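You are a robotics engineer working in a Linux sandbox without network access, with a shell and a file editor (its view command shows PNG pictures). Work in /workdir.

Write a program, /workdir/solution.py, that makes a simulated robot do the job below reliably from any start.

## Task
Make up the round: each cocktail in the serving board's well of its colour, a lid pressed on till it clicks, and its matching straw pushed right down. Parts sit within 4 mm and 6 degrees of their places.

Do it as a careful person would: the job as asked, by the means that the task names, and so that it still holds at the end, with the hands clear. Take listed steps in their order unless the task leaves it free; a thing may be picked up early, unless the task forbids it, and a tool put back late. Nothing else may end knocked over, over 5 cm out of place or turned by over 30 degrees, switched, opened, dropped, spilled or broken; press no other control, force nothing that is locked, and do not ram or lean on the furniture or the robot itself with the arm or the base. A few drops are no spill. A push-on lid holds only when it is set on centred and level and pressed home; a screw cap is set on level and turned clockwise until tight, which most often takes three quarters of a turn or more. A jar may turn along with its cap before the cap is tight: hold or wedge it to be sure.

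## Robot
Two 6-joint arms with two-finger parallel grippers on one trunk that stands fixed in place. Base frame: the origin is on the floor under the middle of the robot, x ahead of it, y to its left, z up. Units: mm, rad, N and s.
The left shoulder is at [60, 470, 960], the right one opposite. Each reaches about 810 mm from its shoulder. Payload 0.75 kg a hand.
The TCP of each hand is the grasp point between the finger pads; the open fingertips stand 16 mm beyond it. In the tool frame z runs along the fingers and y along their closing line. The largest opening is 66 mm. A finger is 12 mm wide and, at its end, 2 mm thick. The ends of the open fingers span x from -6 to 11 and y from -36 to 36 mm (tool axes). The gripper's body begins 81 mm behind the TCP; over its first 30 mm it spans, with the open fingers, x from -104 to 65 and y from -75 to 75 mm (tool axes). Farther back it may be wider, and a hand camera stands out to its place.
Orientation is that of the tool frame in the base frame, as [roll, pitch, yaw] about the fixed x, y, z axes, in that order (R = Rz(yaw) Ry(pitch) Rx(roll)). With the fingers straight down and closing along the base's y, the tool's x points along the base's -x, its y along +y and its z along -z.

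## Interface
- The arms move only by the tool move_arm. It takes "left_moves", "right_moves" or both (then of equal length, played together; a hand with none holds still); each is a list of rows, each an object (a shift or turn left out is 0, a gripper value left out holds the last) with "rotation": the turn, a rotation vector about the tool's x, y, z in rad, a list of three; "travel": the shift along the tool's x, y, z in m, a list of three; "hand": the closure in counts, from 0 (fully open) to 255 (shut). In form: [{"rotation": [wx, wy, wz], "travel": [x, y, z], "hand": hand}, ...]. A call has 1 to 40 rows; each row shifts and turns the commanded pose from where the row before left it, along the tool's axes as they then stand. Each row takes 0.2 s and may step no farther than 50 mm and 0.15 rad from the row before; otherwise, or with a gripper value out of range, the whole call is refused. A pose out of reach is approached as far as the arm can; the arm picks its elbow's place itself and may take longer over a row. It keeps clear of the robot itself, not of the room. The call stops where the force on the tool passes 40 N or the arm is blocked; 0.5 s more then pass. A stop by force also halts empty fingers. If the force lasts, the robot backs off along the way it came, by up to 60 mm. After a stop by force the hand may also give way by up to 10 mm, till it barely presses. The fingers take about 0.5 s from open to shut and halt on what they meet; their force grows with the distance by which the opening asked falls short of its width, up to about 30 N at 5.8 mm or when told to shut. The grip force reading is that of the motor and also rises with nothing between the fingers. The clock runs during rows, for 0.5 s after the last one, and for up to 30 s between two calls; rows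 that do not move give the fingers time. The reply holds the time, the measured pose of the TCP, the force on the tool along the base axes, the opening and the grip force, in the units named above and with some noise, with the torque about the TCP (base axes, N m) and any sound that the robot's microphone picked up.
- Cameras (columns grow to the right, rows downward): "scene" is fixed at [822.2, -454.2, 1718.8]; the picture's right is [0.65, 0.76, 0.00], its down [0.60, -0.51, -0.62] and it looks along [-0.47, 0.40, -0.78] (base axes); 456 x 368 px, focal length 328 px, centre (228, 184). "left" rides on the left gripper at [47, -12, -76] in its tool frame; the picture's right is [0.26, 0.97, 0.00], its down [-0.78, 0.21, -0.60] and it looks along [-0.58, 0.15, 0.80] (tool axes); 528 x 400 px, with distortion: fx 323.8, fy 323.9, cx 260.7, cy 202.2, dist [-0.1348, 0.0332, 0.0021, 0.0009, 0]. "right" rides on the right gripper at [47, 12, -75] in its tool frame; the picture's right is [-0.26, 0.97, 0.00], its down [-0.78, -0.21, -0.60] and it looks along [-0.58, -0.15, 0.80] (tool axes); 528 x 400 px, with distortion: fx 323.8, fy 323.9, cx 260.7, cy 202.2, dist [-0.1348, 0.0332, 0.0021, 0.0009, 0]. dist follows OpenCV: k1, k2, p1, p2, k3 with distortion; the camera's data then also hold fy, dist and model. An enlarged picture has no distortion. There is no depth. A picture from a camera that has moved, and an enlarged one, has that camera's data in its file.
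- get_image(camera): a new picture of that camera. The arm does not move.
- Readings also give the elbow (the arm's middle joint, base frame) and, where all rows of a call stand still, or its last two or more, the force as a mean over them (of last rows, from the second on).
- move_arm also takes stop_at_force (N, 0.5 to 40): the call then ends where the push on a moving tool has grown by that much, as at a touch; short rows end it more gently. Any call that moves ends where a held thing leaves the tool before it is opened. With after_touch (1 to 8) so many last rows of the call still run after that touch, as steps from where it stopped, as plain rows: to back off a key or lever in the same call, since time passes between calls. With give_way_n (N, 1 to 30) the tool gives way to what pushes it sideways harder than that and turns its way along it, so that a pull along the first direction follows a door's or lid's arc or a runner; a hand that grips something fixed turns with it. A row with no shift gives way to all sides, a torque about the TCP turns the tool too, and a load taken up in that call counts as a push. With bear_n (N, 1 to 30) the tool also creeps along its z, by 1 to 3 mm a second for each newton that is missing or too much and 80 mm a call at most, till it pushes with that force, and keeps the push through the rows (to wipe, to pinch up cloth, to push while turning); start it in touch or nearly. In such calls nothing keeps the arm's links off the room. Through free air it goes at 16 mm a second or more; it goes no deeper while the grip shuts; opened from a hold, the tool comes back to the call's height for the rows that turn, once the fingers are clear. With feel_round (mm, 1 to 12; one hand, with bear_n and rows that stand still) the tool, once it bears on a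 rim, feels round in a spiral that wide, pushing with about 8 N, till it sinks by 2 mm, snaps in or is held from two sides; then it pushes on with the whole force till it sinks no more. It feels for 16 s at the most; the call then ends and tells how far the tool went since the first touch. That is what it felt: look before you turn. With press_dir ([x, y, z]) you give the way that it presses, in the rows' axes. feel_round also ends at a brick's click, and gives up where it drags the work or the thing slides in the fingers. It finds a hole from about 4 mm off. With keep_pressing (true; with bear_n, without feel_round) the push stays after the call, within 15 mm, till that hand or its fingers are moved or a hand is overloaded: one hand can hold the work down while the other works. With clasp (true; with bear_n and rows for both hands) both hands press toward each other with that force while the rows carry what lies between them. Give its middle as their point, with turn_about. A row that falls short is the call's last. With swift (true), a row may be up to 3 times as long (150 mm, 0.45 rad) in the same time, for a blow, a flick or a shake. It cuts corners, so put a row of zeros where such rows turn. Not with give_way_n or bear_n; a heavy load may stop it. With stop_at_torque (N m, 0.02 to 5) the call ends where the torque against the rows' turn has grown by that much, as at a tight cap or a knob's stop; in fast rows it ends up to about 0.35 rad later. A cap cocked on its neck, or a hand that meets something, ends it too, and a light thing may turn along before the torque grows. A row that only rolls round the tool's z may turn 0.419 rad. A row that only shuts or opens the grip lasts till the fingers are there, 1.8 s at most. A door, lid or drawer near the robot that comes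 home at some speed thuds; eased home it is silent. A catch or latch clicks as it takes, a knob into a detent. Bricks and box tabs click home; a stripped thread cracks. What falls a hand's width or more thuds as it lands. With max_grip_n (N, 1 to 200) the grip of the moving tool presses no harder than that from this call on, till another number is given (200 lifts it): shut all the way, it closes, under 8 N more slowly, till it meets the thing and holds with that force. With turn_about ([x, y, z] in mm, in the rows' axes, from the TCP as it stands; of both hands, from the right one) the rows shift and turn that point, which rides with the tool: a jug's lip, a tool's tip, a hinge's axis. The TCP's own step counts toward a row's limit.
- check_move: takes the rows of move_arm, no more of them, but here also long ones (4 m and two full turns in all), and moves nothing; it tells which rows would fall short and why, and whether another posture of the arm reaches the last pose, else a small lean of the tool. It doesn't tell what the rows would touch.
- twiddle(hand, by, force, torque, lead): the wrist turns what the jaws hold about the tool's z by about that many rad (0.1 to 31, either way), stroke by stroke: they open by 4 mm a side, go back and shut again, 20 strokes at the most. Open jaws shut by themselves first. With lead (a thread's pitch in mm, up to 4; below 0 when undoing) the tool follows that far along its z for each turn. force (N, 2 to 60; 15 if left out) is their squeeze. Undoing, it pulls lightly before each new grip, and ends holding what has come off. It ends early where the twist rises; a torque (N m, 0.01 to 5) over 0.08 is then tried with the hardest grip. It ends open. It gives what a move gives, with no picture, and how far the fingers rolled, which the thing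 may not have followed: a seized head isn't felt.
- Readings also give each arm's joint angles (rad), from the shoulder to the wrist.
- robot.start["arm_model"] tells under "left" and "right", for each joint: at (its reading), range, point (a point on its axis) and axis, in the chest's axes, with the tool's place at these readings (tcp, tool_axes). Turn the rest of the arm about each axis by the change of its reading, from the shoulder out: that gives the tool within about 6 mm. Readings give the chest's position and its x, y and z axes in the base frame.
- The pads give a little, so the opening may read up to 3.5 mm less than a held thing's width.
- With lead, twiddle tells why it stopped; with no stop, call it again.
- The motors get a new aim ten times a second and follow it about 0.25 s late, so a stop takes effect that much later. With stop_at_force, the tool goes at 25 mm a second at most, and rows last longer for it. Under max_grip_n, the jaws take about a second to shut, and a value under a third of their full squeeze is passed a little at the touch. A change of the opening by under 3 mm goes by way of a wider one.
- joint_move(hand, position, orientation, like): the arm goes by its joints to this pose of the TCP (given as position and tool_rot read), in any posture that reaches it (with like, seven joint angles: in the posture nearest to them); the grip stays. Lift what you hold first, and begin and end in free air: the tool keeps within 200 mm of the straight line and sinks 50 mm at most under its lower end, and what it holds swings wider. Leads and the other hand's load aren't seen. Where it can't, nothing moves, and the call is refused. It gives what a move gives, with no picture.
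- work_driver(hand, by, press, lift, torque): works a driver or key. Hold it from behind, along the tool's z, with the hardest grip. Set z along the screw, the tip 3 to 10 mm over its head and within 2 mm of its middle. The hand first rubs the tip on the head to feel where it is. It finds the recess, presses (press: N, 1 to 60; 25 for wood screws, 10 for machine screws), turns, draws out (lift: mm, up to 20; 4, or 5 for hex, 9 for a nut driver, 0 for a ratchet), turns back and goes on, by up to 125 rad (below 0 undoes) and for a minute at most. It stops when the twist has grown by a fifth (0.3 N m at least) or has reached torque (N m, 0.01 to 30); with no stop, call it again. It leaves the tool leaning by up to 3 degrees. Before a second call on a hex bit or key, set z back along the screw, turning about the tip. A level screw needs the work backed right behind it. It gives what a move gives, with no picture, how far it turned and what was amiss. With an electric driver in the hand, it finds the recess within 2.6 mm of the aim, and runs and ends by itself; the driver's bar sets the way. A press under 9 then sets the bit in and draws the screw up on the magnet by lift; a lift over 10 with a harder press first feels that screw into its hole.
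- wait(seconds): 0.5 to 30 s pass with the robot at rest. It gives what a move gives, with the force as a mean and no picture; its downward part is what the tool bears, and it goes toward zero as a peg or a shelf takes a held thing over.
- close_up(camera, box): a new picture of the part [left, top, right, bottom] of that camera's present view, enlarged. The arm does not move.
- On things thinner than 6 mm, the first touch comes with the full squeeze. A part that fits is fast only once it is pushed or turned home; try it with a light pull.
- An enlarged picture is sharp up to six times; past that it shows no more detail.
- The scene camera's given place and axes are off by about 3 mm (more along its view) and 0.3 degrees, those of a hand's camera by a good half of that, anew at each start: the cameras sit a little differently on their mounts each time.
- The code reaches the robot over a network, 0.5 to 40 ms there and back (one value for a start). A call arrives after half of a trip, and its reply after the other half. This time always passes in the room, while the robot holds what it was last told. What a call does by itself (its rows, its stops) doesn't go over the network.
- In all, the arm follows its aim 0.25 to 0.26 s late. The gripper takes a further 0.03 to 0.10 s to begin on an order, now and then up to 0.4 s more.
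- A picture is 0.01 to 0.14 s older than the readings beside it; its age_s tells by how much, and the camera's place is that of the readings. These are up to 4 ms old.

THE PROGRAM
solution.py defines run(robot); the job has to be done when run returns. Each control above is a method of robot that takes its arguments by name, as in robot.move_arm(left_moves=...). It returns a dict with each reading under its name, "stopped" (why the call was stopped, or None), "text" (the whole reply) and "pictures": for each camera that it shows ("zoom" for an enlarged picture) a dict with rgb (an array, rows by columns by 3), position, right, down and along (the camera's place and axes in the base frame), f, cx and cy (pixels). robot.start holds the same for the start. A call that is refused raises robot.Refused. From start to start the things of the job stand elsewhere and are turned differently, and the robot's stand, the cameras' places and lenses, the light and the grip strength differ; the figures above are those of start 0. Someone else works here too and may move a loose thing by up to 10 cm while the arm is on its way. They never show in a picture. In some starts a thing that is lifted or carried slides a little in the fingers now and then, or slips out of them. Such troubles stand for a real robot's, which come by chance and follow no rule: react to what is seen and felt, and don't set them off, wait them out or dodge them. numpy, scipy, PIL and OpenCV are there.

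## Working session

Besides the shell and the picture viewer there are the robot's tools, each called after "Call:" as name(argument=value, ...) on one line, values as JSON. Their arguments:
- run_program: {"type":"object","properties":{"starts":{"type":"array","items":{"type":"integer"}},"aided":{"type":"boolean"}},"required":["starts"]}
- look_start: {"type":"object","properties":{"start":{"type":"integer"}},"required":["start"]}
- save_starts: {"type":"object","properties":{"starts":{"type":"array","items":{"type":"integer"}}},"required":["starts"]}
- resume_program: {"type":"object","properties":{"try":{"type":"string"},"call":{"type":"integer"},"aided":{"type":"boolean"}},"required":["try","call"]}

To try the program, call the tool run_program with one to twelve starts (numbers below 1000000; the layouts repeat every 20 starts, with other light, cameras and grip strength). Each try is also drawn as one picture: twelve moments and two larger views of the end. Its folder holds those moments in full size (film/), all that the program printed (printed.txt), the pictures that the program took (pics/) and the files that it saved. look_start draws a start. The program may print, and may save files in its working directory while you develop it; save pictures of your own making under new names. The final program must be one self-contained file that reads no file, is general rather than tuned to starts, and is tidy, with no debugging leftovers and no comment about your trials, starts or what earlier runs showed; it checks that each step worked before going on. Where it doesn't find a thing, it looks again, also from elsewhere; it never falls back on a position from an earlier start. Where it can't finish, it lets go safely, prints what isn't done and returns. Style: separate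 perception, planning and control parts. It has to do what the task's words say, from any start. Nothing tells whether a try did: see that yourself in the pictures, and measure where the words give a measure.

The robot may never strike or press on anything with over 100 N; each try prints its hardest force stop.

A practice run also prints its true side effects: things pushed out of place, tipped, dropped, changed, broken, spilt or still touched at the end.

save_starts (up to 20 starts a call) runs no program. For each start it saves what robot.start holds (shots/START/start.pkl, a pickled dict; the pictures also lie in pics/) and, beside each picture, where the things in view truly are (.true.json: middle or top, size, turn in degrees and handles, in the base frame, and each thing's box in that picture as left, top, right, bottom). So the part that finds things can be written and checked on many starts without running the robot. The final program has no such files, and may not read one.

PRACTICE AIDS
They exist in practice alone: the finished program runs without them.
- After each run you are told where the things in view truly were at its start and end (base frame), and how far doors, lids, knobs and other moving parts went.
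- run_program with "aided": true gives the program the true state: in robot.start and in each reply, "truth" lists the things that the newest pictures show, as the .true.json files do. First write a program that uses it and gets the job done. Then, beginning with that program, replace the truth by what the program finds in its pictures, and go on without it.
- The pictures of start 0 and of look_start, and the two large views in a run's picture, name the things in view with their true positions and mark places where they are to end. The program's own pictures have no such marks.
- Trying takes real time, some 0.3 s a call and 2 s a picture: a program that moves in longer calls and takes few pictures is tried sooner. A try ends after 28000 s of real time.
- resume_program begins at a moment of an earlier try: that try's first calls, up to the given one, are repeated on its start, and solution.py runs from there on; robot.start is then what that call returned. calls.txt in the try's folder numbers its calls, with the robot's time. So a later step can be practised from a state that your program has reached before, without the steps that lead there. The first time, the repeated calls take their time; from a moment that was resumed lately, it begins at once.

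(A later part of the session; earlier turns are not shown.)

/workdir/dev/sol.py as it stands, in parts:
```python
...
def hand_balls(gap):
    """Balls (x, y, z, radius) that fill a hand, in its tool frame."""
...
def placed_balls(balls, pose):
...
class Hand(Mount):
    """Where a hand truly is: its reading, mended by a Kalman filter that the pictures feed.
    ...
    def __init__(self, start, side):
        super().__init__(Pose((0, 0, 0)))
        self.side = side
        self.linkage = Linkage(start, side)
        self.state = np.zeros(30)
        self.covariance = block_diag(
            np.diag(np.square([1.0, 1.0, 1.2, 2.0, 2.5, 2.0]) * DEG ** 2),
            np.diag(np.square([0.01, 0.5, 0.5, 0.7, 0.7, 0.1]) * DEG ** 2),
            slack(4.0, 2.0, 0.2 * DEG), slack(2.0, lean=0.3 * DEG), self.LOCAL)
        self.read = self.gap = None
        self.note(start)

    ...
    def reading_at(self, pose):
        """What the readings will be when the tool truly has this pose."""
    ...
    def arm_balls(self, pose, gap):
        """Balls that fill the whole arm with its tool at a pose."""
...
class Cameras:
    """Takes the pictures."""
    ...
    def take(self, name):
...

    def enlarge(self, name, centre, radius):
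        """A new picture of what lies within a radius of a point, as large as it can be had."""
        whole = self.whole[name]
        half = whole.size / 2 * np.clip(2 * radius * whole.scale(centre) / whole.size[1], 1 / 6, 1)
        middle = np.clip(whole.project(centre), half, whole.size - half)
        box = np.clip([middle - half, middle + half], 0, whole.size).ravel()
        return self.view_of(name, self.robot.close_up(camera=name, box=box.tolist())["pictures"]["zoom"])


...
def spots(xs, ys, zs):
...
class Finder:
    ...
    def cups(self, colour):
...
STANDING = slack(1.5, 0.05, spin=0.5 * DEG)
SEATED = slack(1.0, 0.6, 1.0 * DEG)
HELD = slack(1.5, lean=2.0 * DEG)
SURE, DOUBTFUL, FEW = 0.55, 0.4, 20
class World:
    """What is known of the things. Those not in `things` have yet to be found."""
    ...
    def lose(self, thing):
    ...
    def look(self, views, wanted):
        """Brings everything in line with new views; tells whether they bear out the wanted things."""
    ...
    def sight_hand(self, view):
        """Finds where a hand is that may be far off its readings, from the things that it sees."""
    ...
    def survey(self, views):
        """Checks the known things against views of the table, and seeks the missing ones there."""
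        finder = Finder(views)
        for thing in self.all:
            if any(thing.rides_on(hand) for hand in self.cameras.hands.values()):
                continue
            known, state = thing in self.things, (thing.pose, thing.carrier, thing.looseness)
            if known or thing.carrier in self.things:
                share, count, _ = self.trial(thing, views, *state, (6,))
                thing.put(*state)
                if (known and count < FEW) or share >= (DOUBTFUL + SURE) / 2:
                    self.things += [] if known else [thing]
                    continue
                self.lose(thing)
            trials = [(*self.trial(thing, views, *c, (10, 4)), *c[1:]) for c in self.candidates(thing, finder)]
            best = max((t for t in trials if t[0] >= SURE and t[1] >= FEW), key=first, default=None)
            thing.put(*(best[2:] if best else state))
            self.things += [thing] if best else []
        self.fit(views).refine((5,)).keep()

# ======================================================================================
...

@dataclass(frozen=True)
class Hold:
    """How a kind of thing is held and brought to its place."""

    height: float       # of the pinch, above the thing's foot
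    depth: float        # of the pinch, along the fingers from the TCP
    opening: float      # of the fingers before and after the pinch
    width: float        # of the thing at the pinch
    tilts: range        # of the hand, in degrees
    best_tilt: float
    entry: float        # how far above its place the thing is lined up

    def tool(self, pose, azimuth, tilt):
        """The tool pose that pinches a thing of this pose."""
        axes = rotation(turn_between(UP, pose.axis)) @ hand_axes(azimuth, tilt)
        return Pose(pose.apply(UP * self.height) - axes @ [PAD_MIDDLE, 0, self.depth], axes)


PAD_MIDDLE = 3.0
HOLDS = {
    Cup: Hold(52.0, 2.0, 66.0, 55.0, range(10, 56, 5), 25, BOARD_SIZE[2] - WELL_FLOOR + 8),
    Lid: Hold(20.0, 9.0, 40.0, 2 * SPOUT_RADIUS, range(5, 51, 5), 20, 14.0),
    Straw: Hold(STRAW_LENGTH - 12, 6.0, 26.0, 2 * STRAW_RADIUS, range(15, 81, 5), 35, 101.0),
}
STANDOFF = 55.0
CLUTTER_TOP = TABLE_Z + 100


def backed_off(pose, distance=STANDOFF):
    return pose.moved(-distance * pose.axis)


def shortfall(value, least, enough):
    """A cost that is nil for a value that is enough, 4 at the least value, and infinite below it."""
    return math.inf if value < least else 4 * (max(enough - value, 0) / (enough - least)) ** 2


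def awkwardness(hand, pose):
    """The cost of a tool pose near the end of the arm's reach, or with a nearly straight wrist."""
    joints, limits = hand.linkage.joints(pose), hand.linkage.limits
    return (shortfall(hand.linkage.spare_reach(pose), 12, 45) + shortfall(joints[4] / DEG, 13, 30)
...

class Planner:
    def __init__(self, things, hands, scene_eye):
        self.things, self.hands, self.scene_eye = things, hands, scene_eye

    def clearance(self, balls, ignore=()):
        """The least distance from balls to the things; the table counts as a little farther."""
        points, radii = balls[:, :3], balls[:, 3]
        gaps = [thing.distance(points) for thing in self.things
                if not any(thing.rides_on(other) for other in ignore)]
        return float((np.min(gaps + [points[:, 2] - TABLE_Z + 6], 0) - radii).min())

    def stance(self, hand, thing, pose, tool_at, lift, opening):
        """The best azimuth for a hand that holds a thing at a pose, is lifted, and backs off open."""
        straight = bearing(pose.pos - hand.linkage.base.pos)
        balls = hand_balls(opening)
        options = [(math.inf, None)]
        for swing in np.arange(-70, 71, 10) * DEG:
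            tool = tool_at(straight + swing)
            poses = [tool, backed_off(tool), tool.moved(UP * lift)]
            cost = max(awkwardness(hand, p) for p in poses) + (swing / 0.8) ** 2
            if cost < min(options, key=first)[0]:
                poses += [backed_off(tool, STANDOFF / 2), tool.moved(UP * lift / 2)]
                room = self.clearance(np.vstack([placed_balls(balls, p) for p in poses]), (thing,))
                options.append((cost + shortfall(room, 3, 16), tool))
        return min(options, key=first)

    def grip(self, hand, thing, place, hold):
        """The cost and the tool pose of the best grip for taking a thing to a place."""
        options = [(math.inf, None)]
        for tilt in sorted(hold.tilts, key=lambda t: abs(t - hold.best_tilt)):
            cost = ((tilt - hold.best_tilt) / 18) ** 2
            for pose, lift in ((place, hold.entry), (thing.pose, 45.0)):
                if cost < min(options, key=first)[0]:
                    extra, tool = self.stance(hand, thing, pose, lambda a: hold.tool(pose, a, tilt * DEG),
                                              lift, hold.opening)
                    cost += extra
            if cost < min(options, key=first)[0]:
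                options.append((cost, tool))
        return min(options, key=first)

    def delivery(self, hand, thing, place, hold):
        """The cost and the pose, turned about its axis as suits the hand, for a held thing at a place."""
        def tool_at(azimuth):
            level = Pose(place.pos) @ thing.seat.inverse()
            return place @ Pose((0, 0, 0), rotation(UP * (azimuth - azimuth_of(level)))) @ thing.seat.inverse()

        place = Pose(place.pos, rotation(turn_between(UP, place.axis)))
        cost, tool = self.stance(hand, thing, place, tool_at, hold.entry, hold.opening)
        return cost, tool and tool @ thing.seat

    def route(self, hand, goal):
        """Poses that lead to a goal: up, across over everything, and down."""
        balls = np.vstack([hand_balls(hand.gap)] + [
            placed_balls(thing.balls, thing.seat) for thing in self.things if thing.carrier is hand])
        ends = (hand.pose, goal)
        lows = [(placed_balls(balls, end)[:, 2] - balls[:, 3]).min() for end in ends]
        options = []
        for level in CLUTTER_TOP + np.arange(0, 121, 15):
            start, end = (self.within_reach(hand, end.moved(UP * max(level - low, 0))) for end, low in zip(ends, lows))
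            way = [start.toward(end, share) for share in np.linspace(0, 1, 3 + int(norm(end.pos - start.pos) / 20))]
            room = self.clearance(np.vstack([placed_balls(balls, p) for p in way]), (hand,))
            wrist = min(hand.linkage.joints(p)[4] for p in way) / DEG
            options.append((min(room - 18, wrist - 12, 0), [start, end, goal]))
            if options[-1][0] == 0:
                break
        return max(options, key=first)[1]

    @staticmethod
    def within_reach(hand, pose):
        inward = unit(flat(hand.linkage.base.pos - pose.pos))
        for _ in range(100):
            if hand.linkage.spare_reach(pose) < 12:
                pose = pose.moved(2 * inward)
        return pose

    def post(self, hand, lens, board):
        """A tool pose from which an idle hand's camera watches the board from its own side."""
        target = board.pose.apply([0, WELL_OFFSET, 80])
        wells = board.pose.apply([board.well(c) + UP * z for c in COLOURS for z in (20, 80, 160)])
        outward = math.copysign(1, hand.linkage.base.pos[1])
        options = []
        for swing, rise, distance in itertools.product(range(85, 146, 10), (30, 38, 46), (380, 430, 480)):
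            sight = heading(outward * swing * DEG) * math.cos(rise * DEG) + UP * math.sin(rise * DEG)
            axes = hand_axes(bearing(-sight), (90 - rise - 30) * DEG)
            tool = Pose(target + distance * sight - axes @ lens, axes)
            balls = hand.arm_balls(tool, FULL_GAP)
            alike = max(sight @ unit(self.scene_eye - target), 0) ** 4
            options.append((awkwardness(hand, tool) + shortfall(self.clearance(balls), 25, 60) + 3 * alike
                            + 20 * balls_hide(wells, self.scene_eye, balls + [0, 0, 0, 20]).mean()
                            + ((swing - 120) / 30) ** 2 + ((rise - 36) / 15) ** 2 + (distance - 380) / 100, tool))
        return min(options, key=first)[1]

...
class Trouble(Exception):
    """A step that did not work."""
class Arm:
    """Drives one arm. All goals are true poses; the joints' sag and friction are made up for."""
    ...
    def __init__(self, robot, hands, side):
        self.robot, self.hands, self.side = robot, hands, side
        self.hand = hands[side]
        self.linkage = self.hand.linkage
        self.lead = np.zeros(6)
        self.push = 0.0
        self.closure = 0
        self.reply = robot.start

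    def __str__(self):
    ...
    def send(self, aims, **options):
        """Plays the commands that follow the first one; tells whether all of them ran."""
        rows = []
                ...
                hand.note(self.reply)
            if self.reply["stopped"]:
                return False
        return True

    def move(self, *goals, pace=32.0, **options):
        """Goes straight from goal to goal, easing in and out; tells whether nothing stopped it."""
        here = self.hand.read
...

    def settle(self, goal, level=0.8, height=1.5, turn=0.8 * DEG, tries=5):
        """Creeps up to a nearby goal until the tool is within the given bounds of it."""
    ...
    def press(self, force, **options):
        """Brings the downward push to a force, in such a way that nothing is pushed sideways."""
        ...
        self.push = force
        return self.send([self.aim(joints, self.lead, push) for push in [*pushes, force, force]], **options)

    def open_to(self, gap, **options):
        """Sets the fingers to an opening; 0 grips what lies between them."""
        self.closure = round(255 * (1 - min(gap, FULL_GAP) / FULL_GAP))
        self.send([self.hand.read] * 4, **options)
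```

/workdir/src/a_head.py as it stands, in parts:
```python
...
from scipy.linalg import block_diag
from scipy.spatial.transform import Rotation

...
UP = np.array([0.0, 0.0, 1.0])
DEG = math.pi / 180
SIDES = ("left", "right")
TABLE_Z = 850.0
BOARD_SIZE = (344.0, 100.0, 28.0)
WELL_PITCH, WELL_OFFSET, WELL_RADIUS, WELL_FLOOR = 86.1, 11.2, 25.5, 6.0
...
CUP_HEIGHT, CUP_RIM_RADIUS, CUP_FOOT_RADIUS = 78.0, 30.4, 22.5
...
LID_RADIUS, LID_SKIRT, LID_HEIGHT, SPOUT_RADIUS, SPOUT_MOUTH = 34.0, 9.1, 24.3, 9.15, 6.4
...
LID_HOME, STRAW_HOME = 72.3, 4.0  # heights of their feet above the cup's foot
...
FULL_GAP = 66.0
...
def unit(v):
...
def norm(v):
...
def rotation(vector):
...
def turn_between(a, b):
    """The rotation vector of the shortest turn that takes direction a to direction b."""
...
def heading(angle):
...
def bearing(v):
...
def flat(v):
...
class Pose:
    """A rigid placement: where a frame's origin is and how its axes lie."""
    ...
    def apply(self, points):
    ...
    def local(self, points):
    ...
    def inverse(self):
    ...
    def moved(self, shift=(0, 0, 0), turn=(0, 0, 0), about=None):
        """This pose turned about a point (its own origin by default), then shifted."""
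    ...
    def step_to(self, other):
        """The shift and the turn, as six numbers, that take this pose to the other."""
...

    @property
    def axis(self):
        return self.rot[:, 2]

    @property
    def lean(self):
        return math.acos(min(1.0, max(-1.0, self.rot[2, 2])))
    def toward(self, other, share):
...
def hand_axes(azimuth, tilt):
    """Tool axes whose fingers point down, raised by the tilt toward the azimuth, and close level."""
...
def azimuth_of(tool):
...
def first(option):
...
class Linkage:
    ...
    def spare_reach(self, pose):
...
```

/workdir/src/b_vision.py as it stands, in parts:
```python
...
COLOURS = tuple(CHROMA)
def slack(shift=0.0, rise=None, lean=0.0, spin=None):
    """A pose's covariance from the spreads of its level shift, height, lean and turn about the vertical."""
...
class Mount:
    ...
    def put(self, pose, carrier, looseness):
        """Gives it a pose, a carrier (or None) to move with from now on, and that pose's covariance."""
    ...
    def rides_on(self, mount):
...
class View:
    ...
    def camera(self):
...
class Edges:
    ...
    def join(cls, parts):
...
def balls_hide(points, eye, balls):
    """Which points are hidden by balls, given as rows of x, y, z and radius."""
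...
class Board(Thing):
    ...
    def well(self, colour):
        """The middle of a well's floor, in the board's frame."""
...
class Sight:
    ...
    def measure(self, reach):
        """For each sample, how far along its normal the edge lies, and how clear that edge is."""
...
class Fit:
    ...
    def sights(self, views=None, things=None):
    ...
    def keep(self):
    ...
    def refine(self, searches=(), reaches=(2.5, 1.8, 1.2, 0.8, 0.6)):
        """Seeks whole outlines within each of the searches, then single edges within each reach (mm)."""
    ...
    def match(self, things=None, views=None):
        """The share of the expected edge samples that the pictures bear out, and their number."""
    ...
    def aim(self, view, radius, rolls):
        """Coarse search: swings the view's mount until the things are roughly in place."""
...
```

```bash
cd /workdir; python - <<'E'
c=open('src/c_hand.py').read()
c=c.replace('slack(4.0, 2.0, 0.2 * DEG), slack(2.0','slack(8.0, 2.0, 0.2 * DEG, 0.5 * DEG), slack(2.0')
c=c.replace('''    def enlarge(self''','''    def tiles(self):
        """Enlarged pictures of the scene camera that cover the working part of the table."""
        return [self.enlarge("scene", np.array([420.0, y, TABLE_Z + 45]), 215) for y in (-450, -150, 150, 450)]

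    def enlarge(self''')
open('src/c_hand.py','w').write(c)
d=open('src/d_find.py').read()
d=d.replace('''            best = max((t for t in trials if t[0] >= SURE and t[1] >= FEW), key=first, default=None)
''','''            best = max((t for t in trials if t[0] >= SURE and t[1] >= FEW),
                       key=lambda t: (t[3] is not None, t[0]), default=None)
''').replace('''        self.fit(views).refine((5,)).keep()
''','''
    def reconcile(self, views):
        """Fits the cameras and the things to one another, and takes the outcome as the frame to work in."""
        fit = self.fit(views)
        for thing in self.things:
            if thing.carrier is None:
                fit.free[thing] = thing.looseness + slack(12.0, 0)
        fit.refine((5,)).keep()
        for mount in [self.cameras.bracket, *self.things]:
            mount.doubt = mount.looseness
''')
open('src/d_find.py','w').write(d)

p=open('src/f_plan.py').read()
p=p.replace('''    entry: float        # how far above its place the thing is lined up
''','')
p=p.replace(', 25, BOARD_SIZE[2] - WELL_FLOOR + 8)',', 25)').replace(', 20, 14.0)',', 20)').replace(', 35, 101.0)',', 35)')
p=p.replace('"""How a kind of thing is held and brought to its place."""','"""How a kind of thing is held."""')
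p=p.replace('''PAD_MIDDLE = 3.0
''','''@dataclass
class Place:
    """Where a thing's foot is to go, in its carrier's frame, and how deep it sinks in on the way."""

    carrier: Mount
    spot: np.ndarray
    depth: float = 0.0
    final: bool = False

    @property
    def pose(self):
        if self.carrier is None:
            return Pose(self.spot)
        return Pose(self.carrier.pose.apply(self.spot), rotation(turn_between(UP, self.carrier.pose.axis)))

    @property
    def entry(self):
        """The height above the place at which a thing is lined up."""
        return self.depth + 7

    def miss(self, thing):
        """How far a thing is beside the place and above it."""
        off = self.pose.local(thing.pose.pos)
        return norm(off[:2]), off[2]

    def guides(self, thing):
        aside, above = self.miss(thing)
        return aside < 3 and -4 < above < self.depth - 2 and thing.pose.lean < 4 * DEG

    def holds(self, thing):
        return self.guides(thing) and self.miss(thing)[1] < 2.5


@dataclass
class Errand:
    """One hand takes a thing with a certain tool pose and brings it to a place."""

    cost: float
    hand: Hand = None
    thing: Thing = None
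    hold: Hold = None
    tool: Pose = None
    place: Place = None


def cheapest(errands):
    return min(errands, key=lambda errand: errand.cost, default=Errand(math.inf))


def well_place(board, colour, final=True):
    return Place(board, board.well(colour), BOARD_SIZE[2] - WELL_FLOOR, final)


def lid_place(cup):
    return Place(cup, UP * LID_HOME, CUP_HEIGHT - LID_HOME, True)


def straw_place(lid):
    return Place(lid, UP * (STRAW_HOME - LID_HOME), LID_HOME + LID_HEIGHT - STRAW_HOME, True)


PAD_MIDDLE = 3.0
''')
a=p.index('class Planner:')
p=p[:a]+'''class Planner:
    def __init__(self, world):
        self.world, self.hands = world, world.cameras.hands
        self.scene_eye = world.cameras.whole["scene"].camera.pos
        self.posts = {}
        self.keep_off = {side: np.zeros((0, 4)) for side in SIDES}

    def other(self, hand):
        return self.hands[SIDES[hand.side == SIDES[0]]]

    def expect(self, hand, pose, gap=FULL_GAP):
        """Plans for the other hand will keep clear of this one's arm at this pose."""
        self.keep_off[self.other(hand).side] = hand.arm_balls(pose, gap)

    def clearance(self, hand, balls, ignore=()):
        """The least distance from a hand's balls to the things, the table and the other arm."""
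        points, radii, arm = balls[:, :3], balls[:, 3], self.keep_off[hand.side]
        gaps = [thing.distance(points) for thing in self.world.things
                if not any(thing.rides_on(other) for other in ignore)]
        gaps.append(points[:, 2] - TABLE_Z + TABLE_ALLOWANCE)
        gaps.append((cdist(points, arm[:, :3]) - arm[:, 3]).min(1, initial=math.inf) - ARM_MARGIN)
        return float((np.min(gaps, 0) - radii).min())

    def stance(self, hand, thing, pose, tool_at, lift, opening):
        """The best azimuth for a hand that holds a thing at a pose, is lifted, and backs off open."""
        straight = bearing(pose.pos - hand.linkage.base.pos)
        azimuths = straight + np.array(sorted(range(-70, 71, 10), key=abs)) * DEG
        balls = hand_balls(opening)
        options = [(math.inf, None)]
        for azimuth in [bearing(-pose.axis), bearing(pose.axis)] if pose.lean > 45 * DEG else azimuths:
            tool = tool_at(azimuth)
            poses = [tool, backed_off(tool), tool.moved(UP * lift)]
            cost = max(awkwardness(hand, p) for p in poses) + 3 * (1 - math.cos(azimuth_of(tool) - straight))
            if cost < min(options, key=first)[0]:
                poses += [backed_off(tool, STANDOFF / 2), tool.moved(UP * lift / 2)]
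                room = self.clearance(hand, np.vstack([placed_balls(balls, p) for p in poses]), (thing,))
                options.append((cost + shortfall(room, 3, 16), tool))
        return min(options, key=first)

    def errand(self, hand, thing, place, hold=None):
        """The best grip with which one hand can take a thing to a place."""
        hold = hold or HOLDS[type(thing)]
        stops = ((place.pose.moved(UP * hold.short_by), place.entry - hold.short_by),
                 (thing.pose, 0.0 if isinstance(thing.carrier, Hand) or place.guides(thing) else LIFT))
        best = Errand(math.inf)
        for tilt in sorted(hold.tilts, key=lambda t: abs(t - hold.best_tilt)):
            cost = ((tilt - hold.best_tilt) / 18) ** 2
            for pose, lift in stops:
                if cost < best.cost:
                    extra, tool = self.stance(hand, thing, pose, lambda a: hold.tool(pose, a, tilt * DEG),
                                              lift, hold.opening)
                    cost += extra
            if cost < best.cost:
                best = Errand(cost, hand, thing, hold, tool, place)
        return best

    def taking_over(self, hand, straw, place):
        """The best grip on a straw that the other hand holds by its top."""
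        holds = [replace(HOLDS[Straw], height=height, short_by=max(STRAW_GRIP_LEAST - height, 0.0))
                 for height in (95.0, 80.0, 65.0, 50.0)]
        errands = [self.errand(hand, straw, place, hold) for hold in holds]
        return cheapest(replace(e, cost=e.cost + hold.short_by / 25) for e, hold in zip(errands, holds))

    def bring(self, thing, place, stations):
        """The errand that takes a thing to its place, or to a station from which the other hand goes on."""
        best = cheapest(self.errand(hand, thing, place) for hand in self.hands.values())
        for station, hand in itertools.product(stations, self.hands.values()):
            leg = self.errand(hand, thing, station) if best.cost > RELAY_COST else best
            if leg.cost + RELAY_COST < best.cost:
                seat, thing.pose = thing.seat, station.pose
                onward = self.errand(self.other(hand), thing, place)
                thing.seat = seat
                best = cheapest([best, replace(leg, cost=leg.cost + RELAY_COST + onward.cost / 2)])
        return best

    def delivery(self, hand, thing, place, hold):
        """The pose, turned about its axis as suits the hand, for a held thing at a place; or None."""
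        pose, grasp = place.pose.moved(UP * hold.short_by), thing.seat.inverse()
        _, tool = self.stance(hand, thing, pose,
                              lambda a: pose @ Pose((0, 0, 0), rotation(UP * (a - azimuth_of(grasp)))) @ grasp,
                              place.entry - hold.short_by, hold.opening)
        return tool and tool @ thing.seat

    def route(self, hand, goal):
        """Legs that lead to a goal: up, across over everything, and down."""
        held = [thing for thing in self.world.things if thing.carrier is hand]
        balls = np.vstack([hand_balls(hand.gap)] + [placed_balls(thing.balls, thing.seat) for thing in held])
        ends = (hand.pose, goal)
        lows = [(placed_balls(balls, end)[:, 2] - balls[:, 3]).min() for end in ends]
        upright = any(isinstance(thing, Cup) for thing in held)
        options = []
        for level, by_joints in itertools.product(CLUTTER_TOP + np.arange(0, 151, 15), {False, not upright}):
            start, end = (self.within_reach(hand, end.moved(UP * max(level - low, 0))) for end, low in zip(ends, lows))
            shares = np.linspace(0, 1, 8 + int(norm(end.pos - start.pos) / 20))
            if by_joints:
                here, there = hand.linkage.joints(start), hand.linkage.joints(end)
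                way = [hand.linkage.tool(here + share * (there - here)) for share in shares]
            else:
                way = [start.toward(end, share) for share in shares]
            swept = np.vstack([placed_balls(balls, pose) for pose in way])
            joints = np.array([hand.linkage.joints(pose) for pose in way]) / DEG
            flaw = min(self.clearance(hand, swept, (hand,)) - 18, (swept[:, 2] - swept[:, 3]).min() - CLUTTER_TOP + 12,
                       3 * (joints[:, 4].min() - 12), 3 * (170 - np.abs(joints).max()),
                       60 - np.abs(np.diff(joints, axis=0)).max(), 0)
            options.append((flaw, [start, way, goal]))
            if flaw == 0:
                break
        return max(options, key=first)[1]

    @staticmethod
    def within_reach(hand, pose):
        inward = unit(flat(hand.linkage.base.pos - pose.pos))
        for _ in range(100):
            if hand.linkage.spare_reach(pose) < 12:
                pose = pose.moved(2 * inward)
        return pose

    def in_sight(self, balls, points):
        """The share of some points that the scene camera sees past an arm."""
        return 1 - balls_hide(np.array(points, float), self.scene_eye, balls + [0, 0, 0, 15]).mean()

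    def rest(self, hand):
        """A drawn-back tool pose that leaves the table in the scene camera's sight."""
        shoulder = hand.linkage.base.pos
        inward = -math.copysign(1, shoulder[1])
        table = spots(range(250, 601, 50), range(-560, 561, 40), [TABLE_Z + 20])
        options = []
        for swing, distance in itertools.product(range(-30, 71, 20), (200, 270)):
            spot = flat(shoulder) + distance * heading(inward * swing * DEG) + UP * (TABLE_Z + 250)
            tool = Pose(spot, hand_axes(bearing([420, 0.3 * shoulder[1], 0] - spot), 15 * DEG))
            options.append((awkwardness(hand, tool) + ((swing - 20) / 60) ** 2
                            - 60 * self.in_sight(hand.arm_balls(tool, FULL_GAP), table), tool))
        return min(options, key=first)[1]

    def lookouts(self, hand):
        """Tool poses from which a hand's camera sees its half of the table, part by part."""
        shoulder = hand.linkage.base.pos
        inward = -math.copysign(1, shoulder[1])
        return [Pose(flat(shoulder) + distance * heading(inward * swing * DEG) + UP * (TABLE_Z + 260),
                     hand_axes(inward * turn * DEG, 0.0))
                for swing, distance, turn in ((0, 220, 0), (45, 300, 10), (65, 450, 20), (15, 380, 60))]

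    def post(self, hand):
        """A tool pose from which an idle hand's camera watches the board from its own side."""
        board, lens = self.world.board, self.world.cameras.whole[hand.side].offset.pos
        target = board.pose.apply([0, WELL_OFFSET, 80])
        wells = board.pose.apply([board.well(c) + UP * z for c in COLOURS for z in (20, 80, 160)])
        outward = math.copysign(1, hand.linkage.base.pos[1])
        options = []
        for swing, rise, distance in itertools.product(range(85, 146, 10), (30, 38, 46), (400, 450, 500)):
            sight = heading(outward * swing * DEG) * math.cos(rise * DEG) + UP * math.sin(rise * DEG)
            axes = hand_axes(bearing(-sight), (90 - rise - 30) * DEG)
            tool = Pose(target + distance * sight - axes @ lens, axes)
            room = self.clearance(hand, placed_balls(hand_balls(FULL_GAP), tool), self.hands.values())
            alike = max(sight @ unit(self.scene_eye - target), 0) ** 4
            options.append((awkwardness(hand, tool) + shortfall(room, 25, 60) + 3 * alike
                            - 20 * self.in_sight(hand.arm_balls(tool, FULL_GAP), wells)
                            + ((swing - 120) / 30) ** 2 + ((rise - 36) / 15) ** 2 + (distance - 400) / 100, tool))
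        return min(options, key=first)[1]

    def choose_posts(self):
        self.keep_off = {side: np.zeros((0, 4)) for side in SIDES}
        self.posts = {side: self.post(hand) for side, hand in self.hands.items()}
        for side, hand in self.hands.items():
            self.expect(hand, self.posts[side])
'''
p=p.replace('''    best_tilt: float
''','''    best_tilt: float
    short_by: float = 0.0  # how far above its place a thing held this way has to be let go
''').replace('''STANDOFF = 55.0
''','''STRAW_GRIP_LEAST = 110.0  # the lowest pinch that clears the lid's spout when the straw is home
STANDOFF, LIFT = 55.0, 45.0
TABLE_ALLOWANCE, ARM_MARGIN = 9.0, 8.0
RELAY_COST = 5.0
''')
open('src/f_plan.py','w').write(p)
h=open('src/a_head.py').read()
h=h.replace('from scipy.spatial.transform','from scipy.spatial.distance import cdist\nfrom scipy.spatial.transform')
open('src/a_head.py','w').write(h)

g=open('src/g_control.py').read()
a=g.index('    def move(');b=g.index('    def settle(')
g=g[:a]+'''    def move(self, *legs, pace=32.0, **options):
        """Follows legs (a pose, or a list of poses), easing in and out of each."""
        stops = [self.hand.read]
        joints = self.linkage.joints(stops[0])
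        aims = [self.aim(joints, self.lead, self.push)]
        for leg in legs:
            stops = stops[-1:] + [self.hand.reading_at(pose) for pose in (leg if isinstance(leg, list) else [leg])]
            times = np.cumsum([0] + [self.rows_for(a, b, pace) for a, b in zip(stops, stops[1:])])
            count = math.ceil(1.5 * max(times[-1], 0.7))
            for share in np.arange(1, count + 1) / count:
                at = np.interp(share ** 2 * (3 - 2 * share) * times[-1], times, np.arange(len(times)))
                index = min(int(at), len(stops) - 2)
                last, joints = joints, self.linkage.joints(stops[index].toward(stops[index + 1], at - index))
                self.lead = np.clip(self.lead + (joints - last) / 0.0006, -1, 1)
                aims.append(self.aim(joints, self.lead, self.push))
        self.send(aims, **options)

    def rows_for(self, here, there, pace):
        step, swing = here.step_to(there), self.linkage.joints(there) - self.linkage.joints(here)
        return max(norm(step[:3]) / pace, norm(step[3:]) / 0.1, np.abs(swing).max() / 0.2, 1e-6)

'''+g[b:]
g=g.replace('''        """Plays the commands that follow the first one; tells whether all of them ran."""''','''        """Plays the commands that follow the first one."""''')
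g=g.replace('''            if self.reply["stopped"]:
                return False
        return True
''','''            self.sounds += str(self.reply.get("heard", ""))
            if self.reply["stopped"]:
                raise Trouble(f"the {self} was stopped: {self.reply['stopped']}")
''').replace('''        self.closure = 0
''','''        self.closure = 0
        self.sounds = ""
''').replace('        return self.send([self.aim','        self.send([self.aim')
g=g.replace('''        self.closure = round(255 * (1 - min(gap, FULL_GAP) / FULL_GAP))
        self.send([self.hand.read] * 4, **options)''','''        closure = round(255 * (1 - gap / FULL_GAP))
        if closure != self.closure:
            self.closure = closure
            self.send([self.hand.read] * 3, **options)''')
open('src/g_control.py','w').write(g)
E
cat > src/h_job.py <<'E'


# ======================================================================================
# The job
# ======================================================================================


class Job:
    PATIENCE = 14

    def __init__(self, robot):
        self.hands = {side: Hand(robot.start, side) for side in SIDES}
        self.arms = {hand: Arm(robot, self.hands, side) for side, hand in self.hands.items()}
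        self.cameras = Cameras(robot, self.hands)
        self.world = World(self.cameras)
        self.planner = Planner(self.world)
        self.sighted = set()
        self.clicked = set()
        self.in_hand = {}

    # ---------------------------------------------------------------- state of the round

    def seated(self, colour):
        cup, board = self.world.cups[colour], self.world.board
        return cup in self.world.things and cup.carrier is board and well_place(board, colour).holds(cup)

    def lid_on(self, colour):
        """The lid that has clicked onto a colour's cup, if any."""
        cup = self.world.cups[colour]
        return next((lid for lid in self.clicked if lid in self.world.things and lid.carrier is cup), None)

    def straw_in(self, colour):
        straw, lid = self.world.straws[colour], self.lid_on(colour)
        return bool(lid) and straw in self.world.things and straw.carrier is lid and straw_place(lid).holds(straw)

    def undone(self):
        steps = (("cocktail is not in its well", self.seated), ("cocktail has no lid pressed on", self.lid_on),
                 ("straw is not pushed down", self.straw_in))
        return [f"the {colour} {text}" for text, done in steps for colour in COLOURS if not done(colour)]

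    def wanted(self):
        """Step by step, what is left to do: lists of (things that would serve, place, stations)."""
        world, board = self.world, self.world.board
        present = [cup for cup in world.cups.values() if cup in world.things]
        empty = [place for place in (well_place(board, colour, False) for colour in COLOURS)
                 if all(place.miss(cup)[0] > 40 for cup in present)]
        yield [([cup], well_place(board, cup.colour), empty) for cup in present if not self.seated(cup.colour)]

        loose = [lid for lid in world.lids if lid in world.things and lid not in self.clicked]
        bare = [colour for colour in board.order if self.seated(colour) and not self.lid_on(colour)]
        bridges = [Place(board, (board.well(a) + board.well(b)) / 2 + UP * CUP_HEIGHT)
                   for a, b in zip(board.order, board.order[1:]) if a in bare and b in bare]
        near = [lid for lid in loose if lid.carrier is not None]
        yield [(near or loose, lid_place(world.cups[colour]), [] if near else bridges) for colour in bare]

        meetings = [Place(None, board.pose.apply([x, -20, 150])) for x in (-90, -30, 30, 90)]
        yield [([world.straws[colour]], straw_place(self.lid_on(colour)), meetings) for colour in COLOURS
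               if self.lid_on(colour) and world.straws[colour] in world.things and not self.straw_in(colour)]

    def next_errand(self):
        """The next errand of the earliest open step; places far from the things' side come first."""
        for step in self.wanted():
            middle = np.mean([thing.pose.pos for things, _, _ in step for thing in things] or [UP], 0)
            side = min(self.hands.values(), key=lambda hand: norm(hand.linkage.base.pos - middle)).linkage.base.pos
            for things, place, stations in sorted(step, key=lambda want: -norm(want[1].pose.pos - side)):
                errand = cheapest(self.planner.bring(thing, place, stations) for thing in things)
                if errand.cost < math.inf:
                    return errand, place
        return None, None

    # ---------------------------------------------------------------- looking

    def travel(self, hand, goal, **options):
        self.arms[hand].move(*self.planner.route(hand, goal), **options)

    def go_to_post(self, hand):
        post = self.planner.posts[hand.side]
        if norm(hand.pose.pos - post.pos) > 25:
            self.arms[hand].open_to(FULL_GAP)
            self.travel(hand, post)
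        self.planner.expect(hand, post)

    def hand_view(self, hand):
        """A picture from a hand, or None as long as it is not known where that hand truly is."""
        view = self.cameras.take(hand.side)
        if hand in self.sighted or self.world.sight_hand(view):
            self.sighted.add(hand)
            return view
        return None

    def survey(self):
        """Finds the things from the scene camera, and with the hands' cameras those that it misses."""
        for hand in sorted(self.hands.values(), key=lambda hand: abs(hand.pose.pos[1])):
            self.planner.expect(self.planner.other(hand), self.planner.other(hand).pose)
            self.travel(hand, self.planner.rest(hand), pace=22 if hand in self.in_hand else 32)
        views = self.cameras.tiles()
        self.world.survey(views)
        if len(self.sighted) < 2:
            self.world.reconcile(views + [view for view in map(self.hand_view, self.hands.values()) if view])
        for hand in self.hands.values():
            lookouts = [] if hand in self.in_hand else self.planner.lookouts(hand)
            for pose in lookouts:
                if self.world.missing or hand not in self.sighted:
                    self.travel(hand, pose)
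                    view = self.hand_view(hand)
                    if view and self.world.look([view], []):
                        self.world.survey([view])
            self.travel(hand, self.planner.rest(hand))
        if self.world.board not in self.world.things or len(self.sighted) < 2:
            raise Trouble("the serving board was not found")
        self.planner.choose_posts()

    def watch(self, thing, place, cameras):
        """Measures a thing and its place in close-ups."""
        ends = np.array([place.pose.apply(UP * place.depth), thing.pose.pos, thing.pose.apply(UP * thing.height)])
        centre, radius = (ends.min(0) + ends.max(0)) / 2, norm(np.ptp(ends, axis=0)) / 2 + 45
        views = [self.cameras.enlarge(name, centre, radius) if name not in self.hands
                 or norm(self.hands[name].pose.pos - centre) > 170 else self.cameras.take(name) for name in cameras]
        if not self.world.look(views, [thing] + [place.carrier] * (place.carrier is not None)):
            raise Trouble(f"the {thing} or its place is not where it should be")

    # ---------------------------------------------------------------- handling

    def pick(self, errand):
        hand, thing, hold, arm = errand.hand, errand.thing, errand.hold, self.arms[errand.hand]
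        grasp = thing.pose.inverse() @ errand.tool
        arm.open_to(hold.opening)
        self.travel(hand, backed_off(errand.tool))
        for distance, level in ((STANDOFF, 1.5), (0.0, 1.0)):
            if not self.world.look([self.cameras.take(hand.side)], [thing]):
                raise Trouble(f"the {thing} is not where it was")
            if distance:
                arm.settle(backed_off(thing.pose @ grasp), level, 3.0, 1.5 * DEG)
                arm.move(thing.pose @ grasp, pace=14)
        arm.settle(thing.pose @ grasp, level, 2.0, 1.5 * DEG)
        arm.open_to(0)
        if not hold.width - 5 < hand.gap < hold.width + 4:
            raise Trouble(f"the {thing} was not gripped")
        giver = self.arms.get(thing.carrier)
        origin = self.in_hand.pop(giver.hand)[1] if giver else Place(
            thing.carrier, thing.seat.pos, 0.0 if thing.carrier is None else LIFT - 10)
        thing.put(thing.pose, hand, HELD)
        self.in_hand[hand] = errand, origin
        if giver:
            giver.open_to(hold.opening)
            giver.move(backed_off(giver.hand.pose, 1.5 * STANDOFF), pace=14)
            self.go_to_post(giver.hand)
        elif not errand.place.guides(thing):
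            arm.move(hand.pose.moved(UP * LIFT), pace=14)

    def check_grip(self, errand):
        if errand.hand.gap < errand.hold.width / 2:
            raise Trouble(f"the {errand.thing} slipped out of the fingers")

    def line_up(self, errand, place):
        """Brings the held thing right over its place. Returns the tool pose for any height over it."""
        hand, thing, arm = errand.hand, errand.thing, self.arms[errand.hand]
        pose = thing.pose if place.guides(thing) else self.planner.delivery(hand, thing, place, errand.hold)
        if pose is None:
            raise Trouble(f"the {arm} cannot bring the {thing} to its place")

        def tool(height):
            spin = rotation(turn_between(pose.axis, place.pose.axis)) @ pose.rot
            return Pose(place.pose.apply(UP * height), spin) @ thing.seat.inverse()

        if place.guides(thing):
            return tool
        arm.move(*self.planner.route(hand, tool(place.entry + 5))[:-1], pace=22 if isinstance(thing, Cup) else 32)
        for _ in range(5):
            self.check_grip(errand)
            self.watch(thing, place, ("scene", self.planner.other(hand).side, hand.side))
            aside, above = place.miss(thing)
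            close = aside < 3 and above < place.entry + 8 and norm(thing.pose.axis - place.pose.axis) < 2 * DEG
            if not close:
                arm.move(tool(max(above, place.entry)), tool(place.entry + 2), pace=14)
            arm.settle(tool(place.entry), *((0.8, 2.5) if close else (1.5, 3.0, 1.2 * DEG)))
            if close:
                return tool
        raise Trouble(f"the {thing} could not be lined up")

    def sink(self, errand, place, tool):
        """Lowers the lined-up thing and presses it home; tells whether it got there."""
        thing, arm, short_by = errand.thing, self.arms[errand.hand], errand.hold.short_by
        arm.sounds = ""
        for height in [h for h in (place.depth - 14, place.depth / 2) if h > short_by + 15] + [short_by + 3]:
            if height < place.miss(thing)[1]:
                arm.move(tool(height), pace=9)
                if place.miss(thing)[1] > height + 9:
                    return False
        if short_by:
            return True
        click = place.final and isinstance(thing, Lid)
        for force in (2.0, 4.0, 6.0, 9.0) + (13.0, 18.0) * click:
            arm.press(force)
            if ("snap" in arm.sounds and force > 2) if click else place.miss(thing)[1] < 1.2 and force >= 4 * place.final:
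                break
        home = "snap" in arm.sounds if click else place.miss(thing)[1] < 3.5
        arm.press(0.0)
        if click and home:
            self.clicked.add(thing)
        return home

    def deliver(self, errand, place):
        hand, thing, arm = errand.hand, errand.thing, self.arms[errand.hand]
        for _ in range(3):
            tool = self.line_up(errand, place)
            if self.sink(errand, place, tool):
                break
            arm.move(tool(place.entry + 5), pace=9)
        else:
            raise Trouble(f"the {thing} does not go home")
        self.check_grip(errand)
        arm.open_to(errand.hold.opening)
        del self.in_hand[hand]
        thing.put(thing.pose, place.carrier, SEATED if place.carrier else STANDING)
        arm.move(backed_off(hand.pose), pace=14)
        if errand.hold.short_by:
            thing.put(place.pose, place.carrier, SEATED)
        self.watch(thing, place, (self.planner.other(hand).side, hand.side))

    def hand_over(self, errand, place):
        """Holds a straw out for the other hand, which takes it lower down. Returns that hand's errand."""
        giver, straw = errand.hand, errand.thing
        pose = self.planner.delivery(giver, straw, errand.place, errand.hold)
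        if pose is None:
            raise Trouble(f"the {straw} cannot be handed over")
        self.travel(giver, pose @ straw.seat.inverse())
        self.check_grip(errand)
        self.watch(straw, errand.place, ("scene", *SIDES))
        self.planner.expect(giver, giver.pose, errand.hold.opening)
        onward = self.planner.taking_over(self.planner.other(giver), straw, place)
        if onward.cost == math.inf:
            raise Trouble(f"the {straw} cannot be taken over")
        self.pick(onward)
        return onward

    def run_errand(self, errand, place):
        self.go_to_post(self.planner.other(errand.hand))
        if errand.hand not in self.in_hand:
            self.pick(errand)
        if errand.place.carrier is None:
            errand = self.hand_over(errand, place)
        self.deliver(errand, errand.place)

    # ---------------------------------------------------------------- the whole

    def regroup(self):
        """After a trouble: takes stock of what the hands hold, and frees the empty ones."""
        for hand, arm in self.arms.items():
            arm.press(0.0)
            errand, _ = self.in_hand.get(hand, (None, None))
            if errand and hand.gap < errand.hold.width / 2:
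                del self.in_hand[hand]
                self.world.lose(errand.thing)
                errand.thing.put(errand.thing.pose, None, STANDING)
            if hand not in self.in_hand and hand.pose.pos[2] < TABLE_Z + 200:
                arm.open_to(max(hand.gap + 12, 30) if hand.gap < 45 else FULL_GAP)
                arm.move(backed_off(hand.pose, STANDOFF / 2), pace=14)

    def make_round(self):
        self.survey()
        for _ in range(40):
            errand, place = self.next_errand()
            if errand is None:
                break
            self.run_errand(errand, place)
        self.survey()


def run(robot):
    job = Job(robot)
    job.make_round()
    for line in job.undone():
        print("Not done:", line)
E
python - <<'E'
s=open('/workdir/src/b_vision.py').read()
s=s.replace('''    @property
    def balls(self):''','''    @property
    def height(self):
        return self.block[2] if self.block else max(heights[1] for _, heights in self.cones + self.clear)

    @property
    def balls(self):''')
open('/workdir/src/b_vision.py','w').write(s)
E
cat > dev/debug.py <<'E'


# ---- development hooks (not part of the final program)
import time as _t, pickle as _p
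np.set_printoptions(precision=1,suppress=True,linewidth=200)
_S={'n':0,'truth':None,'clock':0,'log':open('log.txt','w'),'pics':0}
def _log(*a): print(f"{_S['clock']:6.1f}",*a,file=_S['log'],flush=True)
def _draw(fit,view):
    im=view.rgb.copy()
    for s in fit.sights([view]):
        m,c=s.measure(3)
        for p,a,b in zip(s.pixels,m,c):
            cv2.circle(im,tuple(int(v*16) for v in p-8/16),12,(0,255,0) if abs(a)<1.5 and b>.3 else (255,0,255),-1,cv2.LINE_AA,4)
    return im
def _save(fit,views):
    H=max(v.rgb.shape[0] for v in views)
    im=np.hstack([np.pad(_draw(fit,v),((0,H-v.rgb.shape[0]),(0,0),(0,0))) for v in views])
    cv2.imwrite(f"f{_S['n']:03}.jpg",im[...,::-1],[1,88]);_S['n']+=1
def _tr(t):
    c=t.pose.apply(UP*t.height/2);o=f"{t} {c} ln{t.pose.lean/DEG:.1f}"
    key={Cup:f'{t.colour} cocktail',Lid:'cup lid',Straw:f'{t.colour} straw',Board:'serving board',Stand:'straw stand'}[type(t)]
    x=[x for x in _S['truth'] or [] if x['name']==key]
    if x:x=min(x,key=lambda x:norm(c-x['centre']));o+=f" T{x['centre']-c}/{x['tilt']}"
    return o
def _wrap(cls,name,after):
    f=getattr(cls,name)
    def g(self,*a,**k):
        r=f(self,*a,**k);after(self,r,*a,**k);return r
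    setattr(cls,name,g)
def _before(cls,name,before):
    f=getattr(cls,name)
    def g(self,*a,**k):
        before(self,*a,**k);return f(self,*a,**k)
    setattr(cls,name,g)
def _look(w,r,views,wanted):
    f=w.fit(views);_log(f" look f{_S['n']}",'ok' if r else 'FAILED',*[_tr(t)+' m'+','.join('%.2f/%d'%f.match([t],[v]) for v in views) for t in wanted]);_save(f,views)
_wrap(World,'look',_look)
def _survey(w,r,views):
    f=w.fit(views);_log(f" survey f{_S['n']} missing",[str(t) for t in w.missing],' '.join('%.2f'%f.match([t])[0] for t in w.things));_save(f,views)
_wrap(World,'survey',_survey);_wrap(World,'reconcile',_survey)
_wrap(World,'sight_hand',lambda w,r,v:(_log(f" sight f{_S['n']}",r,v.mount.side,v.mount.read.step_to(v.mount.pose)*[1,1,1,57,57,57],'%.2f/%d'%w.fit([v]).match()),_save(w.fit([v]),[v])))
_before(Job,'pick',lambda j,e:_log('PICK',e.hand.side,e.thing,f'cost {e.cost:.1f} tilt {180-e.tool.lean/DEG:.0f} az {azimuth_of(e.tool)/DEG:.0f} h {e.hold.height}','to',e.place.carrier,e.place.pose.pos,e.place.final))
_before(Job,'sink',lambda j,e,p,t:_log('  sink from',p.pose.local(e.thing.pose.pos),'gap',e.hand.gap))
_wrap(Job,'sink',lambda j,r,e,p,t:_log('  sunk',r,p.pose.local(e.thing.pose.pos),j.arms[e.hand].sounds))
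_wrap(Job,'deliver',lambda j,r,e,p:_log('  placed',p.pose.local(e.thing.pose.pos),'holds',p.holds(e.thing)))
_wrap(Arm,'press',lambda a,r,f:_log(f'   press {f}',a.hand.pose.pos,a.force))
_ti=Trouble.__init__
def _tinit(self,*a): Exception.__init__(self,*a);_log('TROUBLE',*a)
Trouble.__init__=_tinit
class _Robot:
    def __init__(s,r): s.r=r;s.start=r.start;s.Refused=r.Refused
    def __getattr__(s,name):
        def g(**k):
            r=getattr(s.r,name)(**k)
            if r.get('truth') and r.get('pictures'):_S['truth']=r['truth']
            _S['clock']=r.get('clock',_S['clock']);_S['pics']+=bool(r.get('pictures'))
            x=[l for l in r['text'].split('\n') if l.strip() and not l.startswith(('clock','left','right','chest'))] if name=='move_arm' else []
            if x:_log('   TEXT',x)
            return r
        return g
_run=run
def run(robot):
    t=_t.time();c=_t.process_time()
    try:_run(_Robot(robot))
    finally:_log(f"END real {_t.time()-t:.0f} cpu {_t.process_time()-c:.0f} pics {_S['pics']}")
E
cat > dev/mk.sh <<'E'
#!/bin/bash
cd /workdir; dev/build.sh; cat dev/sol.py dev/debug.py > solution.py; cd /tmp; python -c "import sys;sys.path.insert(0,'/workdir');import solution"; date
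E
chmod +x dev/mk.sh; dev/mk.sh
```

```text
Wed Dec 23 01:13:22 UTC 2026
```

Call:
run_program(starts=[0,1], aided=true)

```text
start 0: the program crashed; ended at 336 s after 251 calls; force stops 0; side effects: none; picture: runs/011_start0/film.png
truly, at the start (base frame, mm): serving board middle [468.0, 7.0, 864.0], turned -87.0 degrees; teal cocktail middle [503.0, -254.0, 889.0], turned 7.0 degrees; teal straw middle [468.0, 488.0, 926.0], turned -53.0 degrees; yellow cocktail middle [378.0, -346.0, 889.0], turned -48.0 degrees; yellow straw middle [413.0, 447.0, 926.0], turned -53.0 degrees; red cocktail middle [514.0, -364.0, 889.0], turned -159.0 degrees; red straw middle [495.0, 508.0, 926.0], turned -53.0 degrees; purple cocktail middle [396.0, -241.0, 889.0], turned 33.0 degrees; purple straw middle [441.0, 467.0, 926.0], turned -53.0 degrees; cup lid middle [372.0, 238.0, 862.0], turned -78.0 degrees; cup lid middle [388.0, 361.0, 862.0], turned -96.0 degrees; cup lid middle [525.0, 235.0, 862.0], turned 84.0 degrees; cup lid middle [529.0, 330.0, 862.0], turned 104.0 degrees; straw stand middle [454.0, 478.0, 870.0], turned 37.0 degrees; jigger middle [640.0, 220.0, 894.0], turned -90.0 degrees; sponge middle [640.0, 380.0, 866.0]
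truly, at the end (base frame, mm): serving board middle [467.0, 7.0, 864.0], turned -87.0 degrees; teal cocktail middle [470.0, 136.0, 895.0], turned 48.0 degrees; teal straw middle [468.0, 488.0, 926.0], turned -53.0 degrees; yellow cocktail middle [476.0, 49.0, 895.0], turned 11.0 degrees; yellow straw middle [413.0, 447.0, 926.0], turned -53.0 degrees; red cocktail middle [481.0, -36.0, 895.0], turned -123.0 degrees; red straw middle [495.0, 508.0, 926.0], turned -53.0 degrees; purple cocktail middle [484.0, -123.0, 895.0], turned 38.0 degrees; purple straw middle [441.0, 467.0, 926.0], turned -53.0 degrees; cup lid middle [372.0, 238.0, 862.0], turned -78.0 degrees; cup lid middle [388.0, 361.0, 862.0], turned -96.0 degrees; cup lid middle [484.0, -123.0, 940.0], turned 31.0 degrees; cup lid middle [481.0, -36.0, 940.0], turned 42.0 degrees; plastic cup middle [615.0, -10.0, 887.0], turned 30.0 degrees; plastic cup middle [670.0, 70.0, 887.0], turned -10.0 degrees; plastic cup middle [680.0, -150.0, 887.0], turned -90.0 degrees
Traceback (most recent call last):
  File "solution.py", line 1844, in run
    try:_run(_Robot(robot))
        ~~~~^^^^^^^^^^^^^^^
  File "solution.py", line 1778, in run
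    job.make_round()
    ~~~~~~~~~~~~~~^^
  File "solution.py", line 1772, in make_round
    self.run_errand(errand, place)
    ~~~~~~~~~~~~~~~^^^^^^^^^^^^^^^
  File "solution.py", line 1749, in run_errand
    self.deliver(errand, errand.place)
    ~~~~~~~~~~~~^^^^^^^^^^^^^^^^^^^^^^
  File "solution.py", line 1808, in g
    r=f(self,*a,**k);after(self,r,*a,**k);return r
  File "solution.py", line 1725, in deliver
    self.watch(thing, place, (self.planner.other(hand).side, hand.side))
    ~~~~~~~~~~^^^^^^^^^^^^^^^^^^^^^^^^^^^^^^^^^^^^^^^^^^^^^^^^^^^^^^^^^^
  File "solution.py", line 1626, in watch
    raise Trouble(f"the {thing} or its place is not where it should be")
<run_path>.Trouble: the lid or its place is not where it should be

start 1: the program crashed; ended at 212 s after 150 calls; force stops 0; side effects: w lid teal is still touched; picture: runs/011_start1/film.png
truly, at the start (base frame, mm): serving board middle [479.0, -105.0, 864.0], turned -91.0 degrees; teal cocktail middle [495.0, -325.0, 889.0], turned -92.0 degrees; teal straw middle [430.0, 373.0, 926.0], turned -76.0 degrees; yellow cocktail middle [422.0, -457.0, 889.0], turned -69.0 degrees; yellow straw middle [364.0, 357.0, 926.0], turned -76.0 degrees; red cocktail middle [521.0, -448.0, 889.0], turned 75.0 degrees; red straw middle [463.0, 381.0, 926.0], turned -76.0 degrees; purple cocktail middle [393.0, -340.0, 889.0], turned 122.0 degrees; purple straw middle [397.0, 365.0, 926.0], turned -76.0 degrees; cup lid middle [429.0, 128.0, 862.0], turned -87.0 degrees; cup lid middle [366.0, 275.0, 862.0], turned -88.0 degrees; cup lid middle [538.0, 141.0, 862.0], turned -161.0 degrees; cup lid middle [513.0, 262.0, 862.0], turned -62.0 degrees; straw stand middle [414.0, 369.0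, 870.0], turned 14.0 degrees; jigger middle [640.0, 120.0, 894.0], turned -90.0 degrees; plastic cup middle [615.0, -110.0, 887.0], turned 30.0 degrees
truly, at the end (base frame, mm): serving board middle [494.0, -127.0, 864.0], turned -93.0 degrees; teal cocktail middle [510.0, 2.0, 895.0], turned -89.0 degrees; teal straw middle [430.0, 373.0, 926.0], turned -76.0 degrees; yellow cocktail middle [514.0, -91.0, 902.0], turned -30.0 degrees; yellow straw middle [364.0, 357.0, 926.0], turned -76.0 degrees; red cocktail middle [503.0, -172.0, 895.0], turned 108.0 degrees; red straw middle [463.0, 381.0, 926.0], turned -76.0 degrees; purple cocktail middle [497.0, -257.0, 895.0], turned 138.0 degrees; purple straw middle [397.0, 365.0, 926.0], turned -76.0 degrees; cup lid middle [485.0, -235.0, 951.0], turned -86.0 degrees; cup lid middle [366.0, 275.0, 862.0], turned -88.0 degrees; cup lid middle [538.0, 141.0, 862.0], turned -161.0 degrees; cup lid middle [513.0, 262.0, 862.0], turned -62.0 degrees; plastic cup middle [615.0, -110.0, 887.0], turned 30.0 degrees; plastic cup middle [680.0, -250.0, 887.0], turned -90.0 degrees; plastic cup middle [625.0, -380.0, 887.0], turned 110.0 degrees
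Traceback (most recent call last):
  File "solution.py", line 1844, in run
    try:_run(_Robot(robot))
        ~~~~^^^^^^^^^^^^^^^
  File "solution.py", line 1778, in run
    job.make_round()
    ~~~~~~~~~~~~~~^^
  File "solution.py", line 1772, in make_round
    self.run_errand(errand, place)
    ~~~~~~~~~~~~~~~^^^^^^^^^^^^^^^
  File "solution.py", line 1749, in run_errand
    self.deliver(errand, errand.place)
    ~~~~~~~~~~~~^^^^^^^^^^^^^^^^^^^^^^
  File "solution.py", line 1808, in g
    r=f(self,*a,**k);after(self,r,*a,**k);return r
  File "solution.py", line 1712, in deliver
    tool = self.line_up(errand, place)
  File "solution.py", line 1677, in line_up
    self.watch(thing, place, ("scene", self.planner.other(hand).side, hand.side))
    ~~~~~~~~~~^^^^^^^^^^^^^^^^^^^^^^^^^^^^^^^^^^^^^^^^^^^^^^^^^^^^^^^^^^^^^^^^^^^
  File "solution.py", line 1626, in watch
    raise Trouble(f"the {thing} or its place is not where it should be")
<run_path>.Trouble: the lid or its place is not where it should be
```

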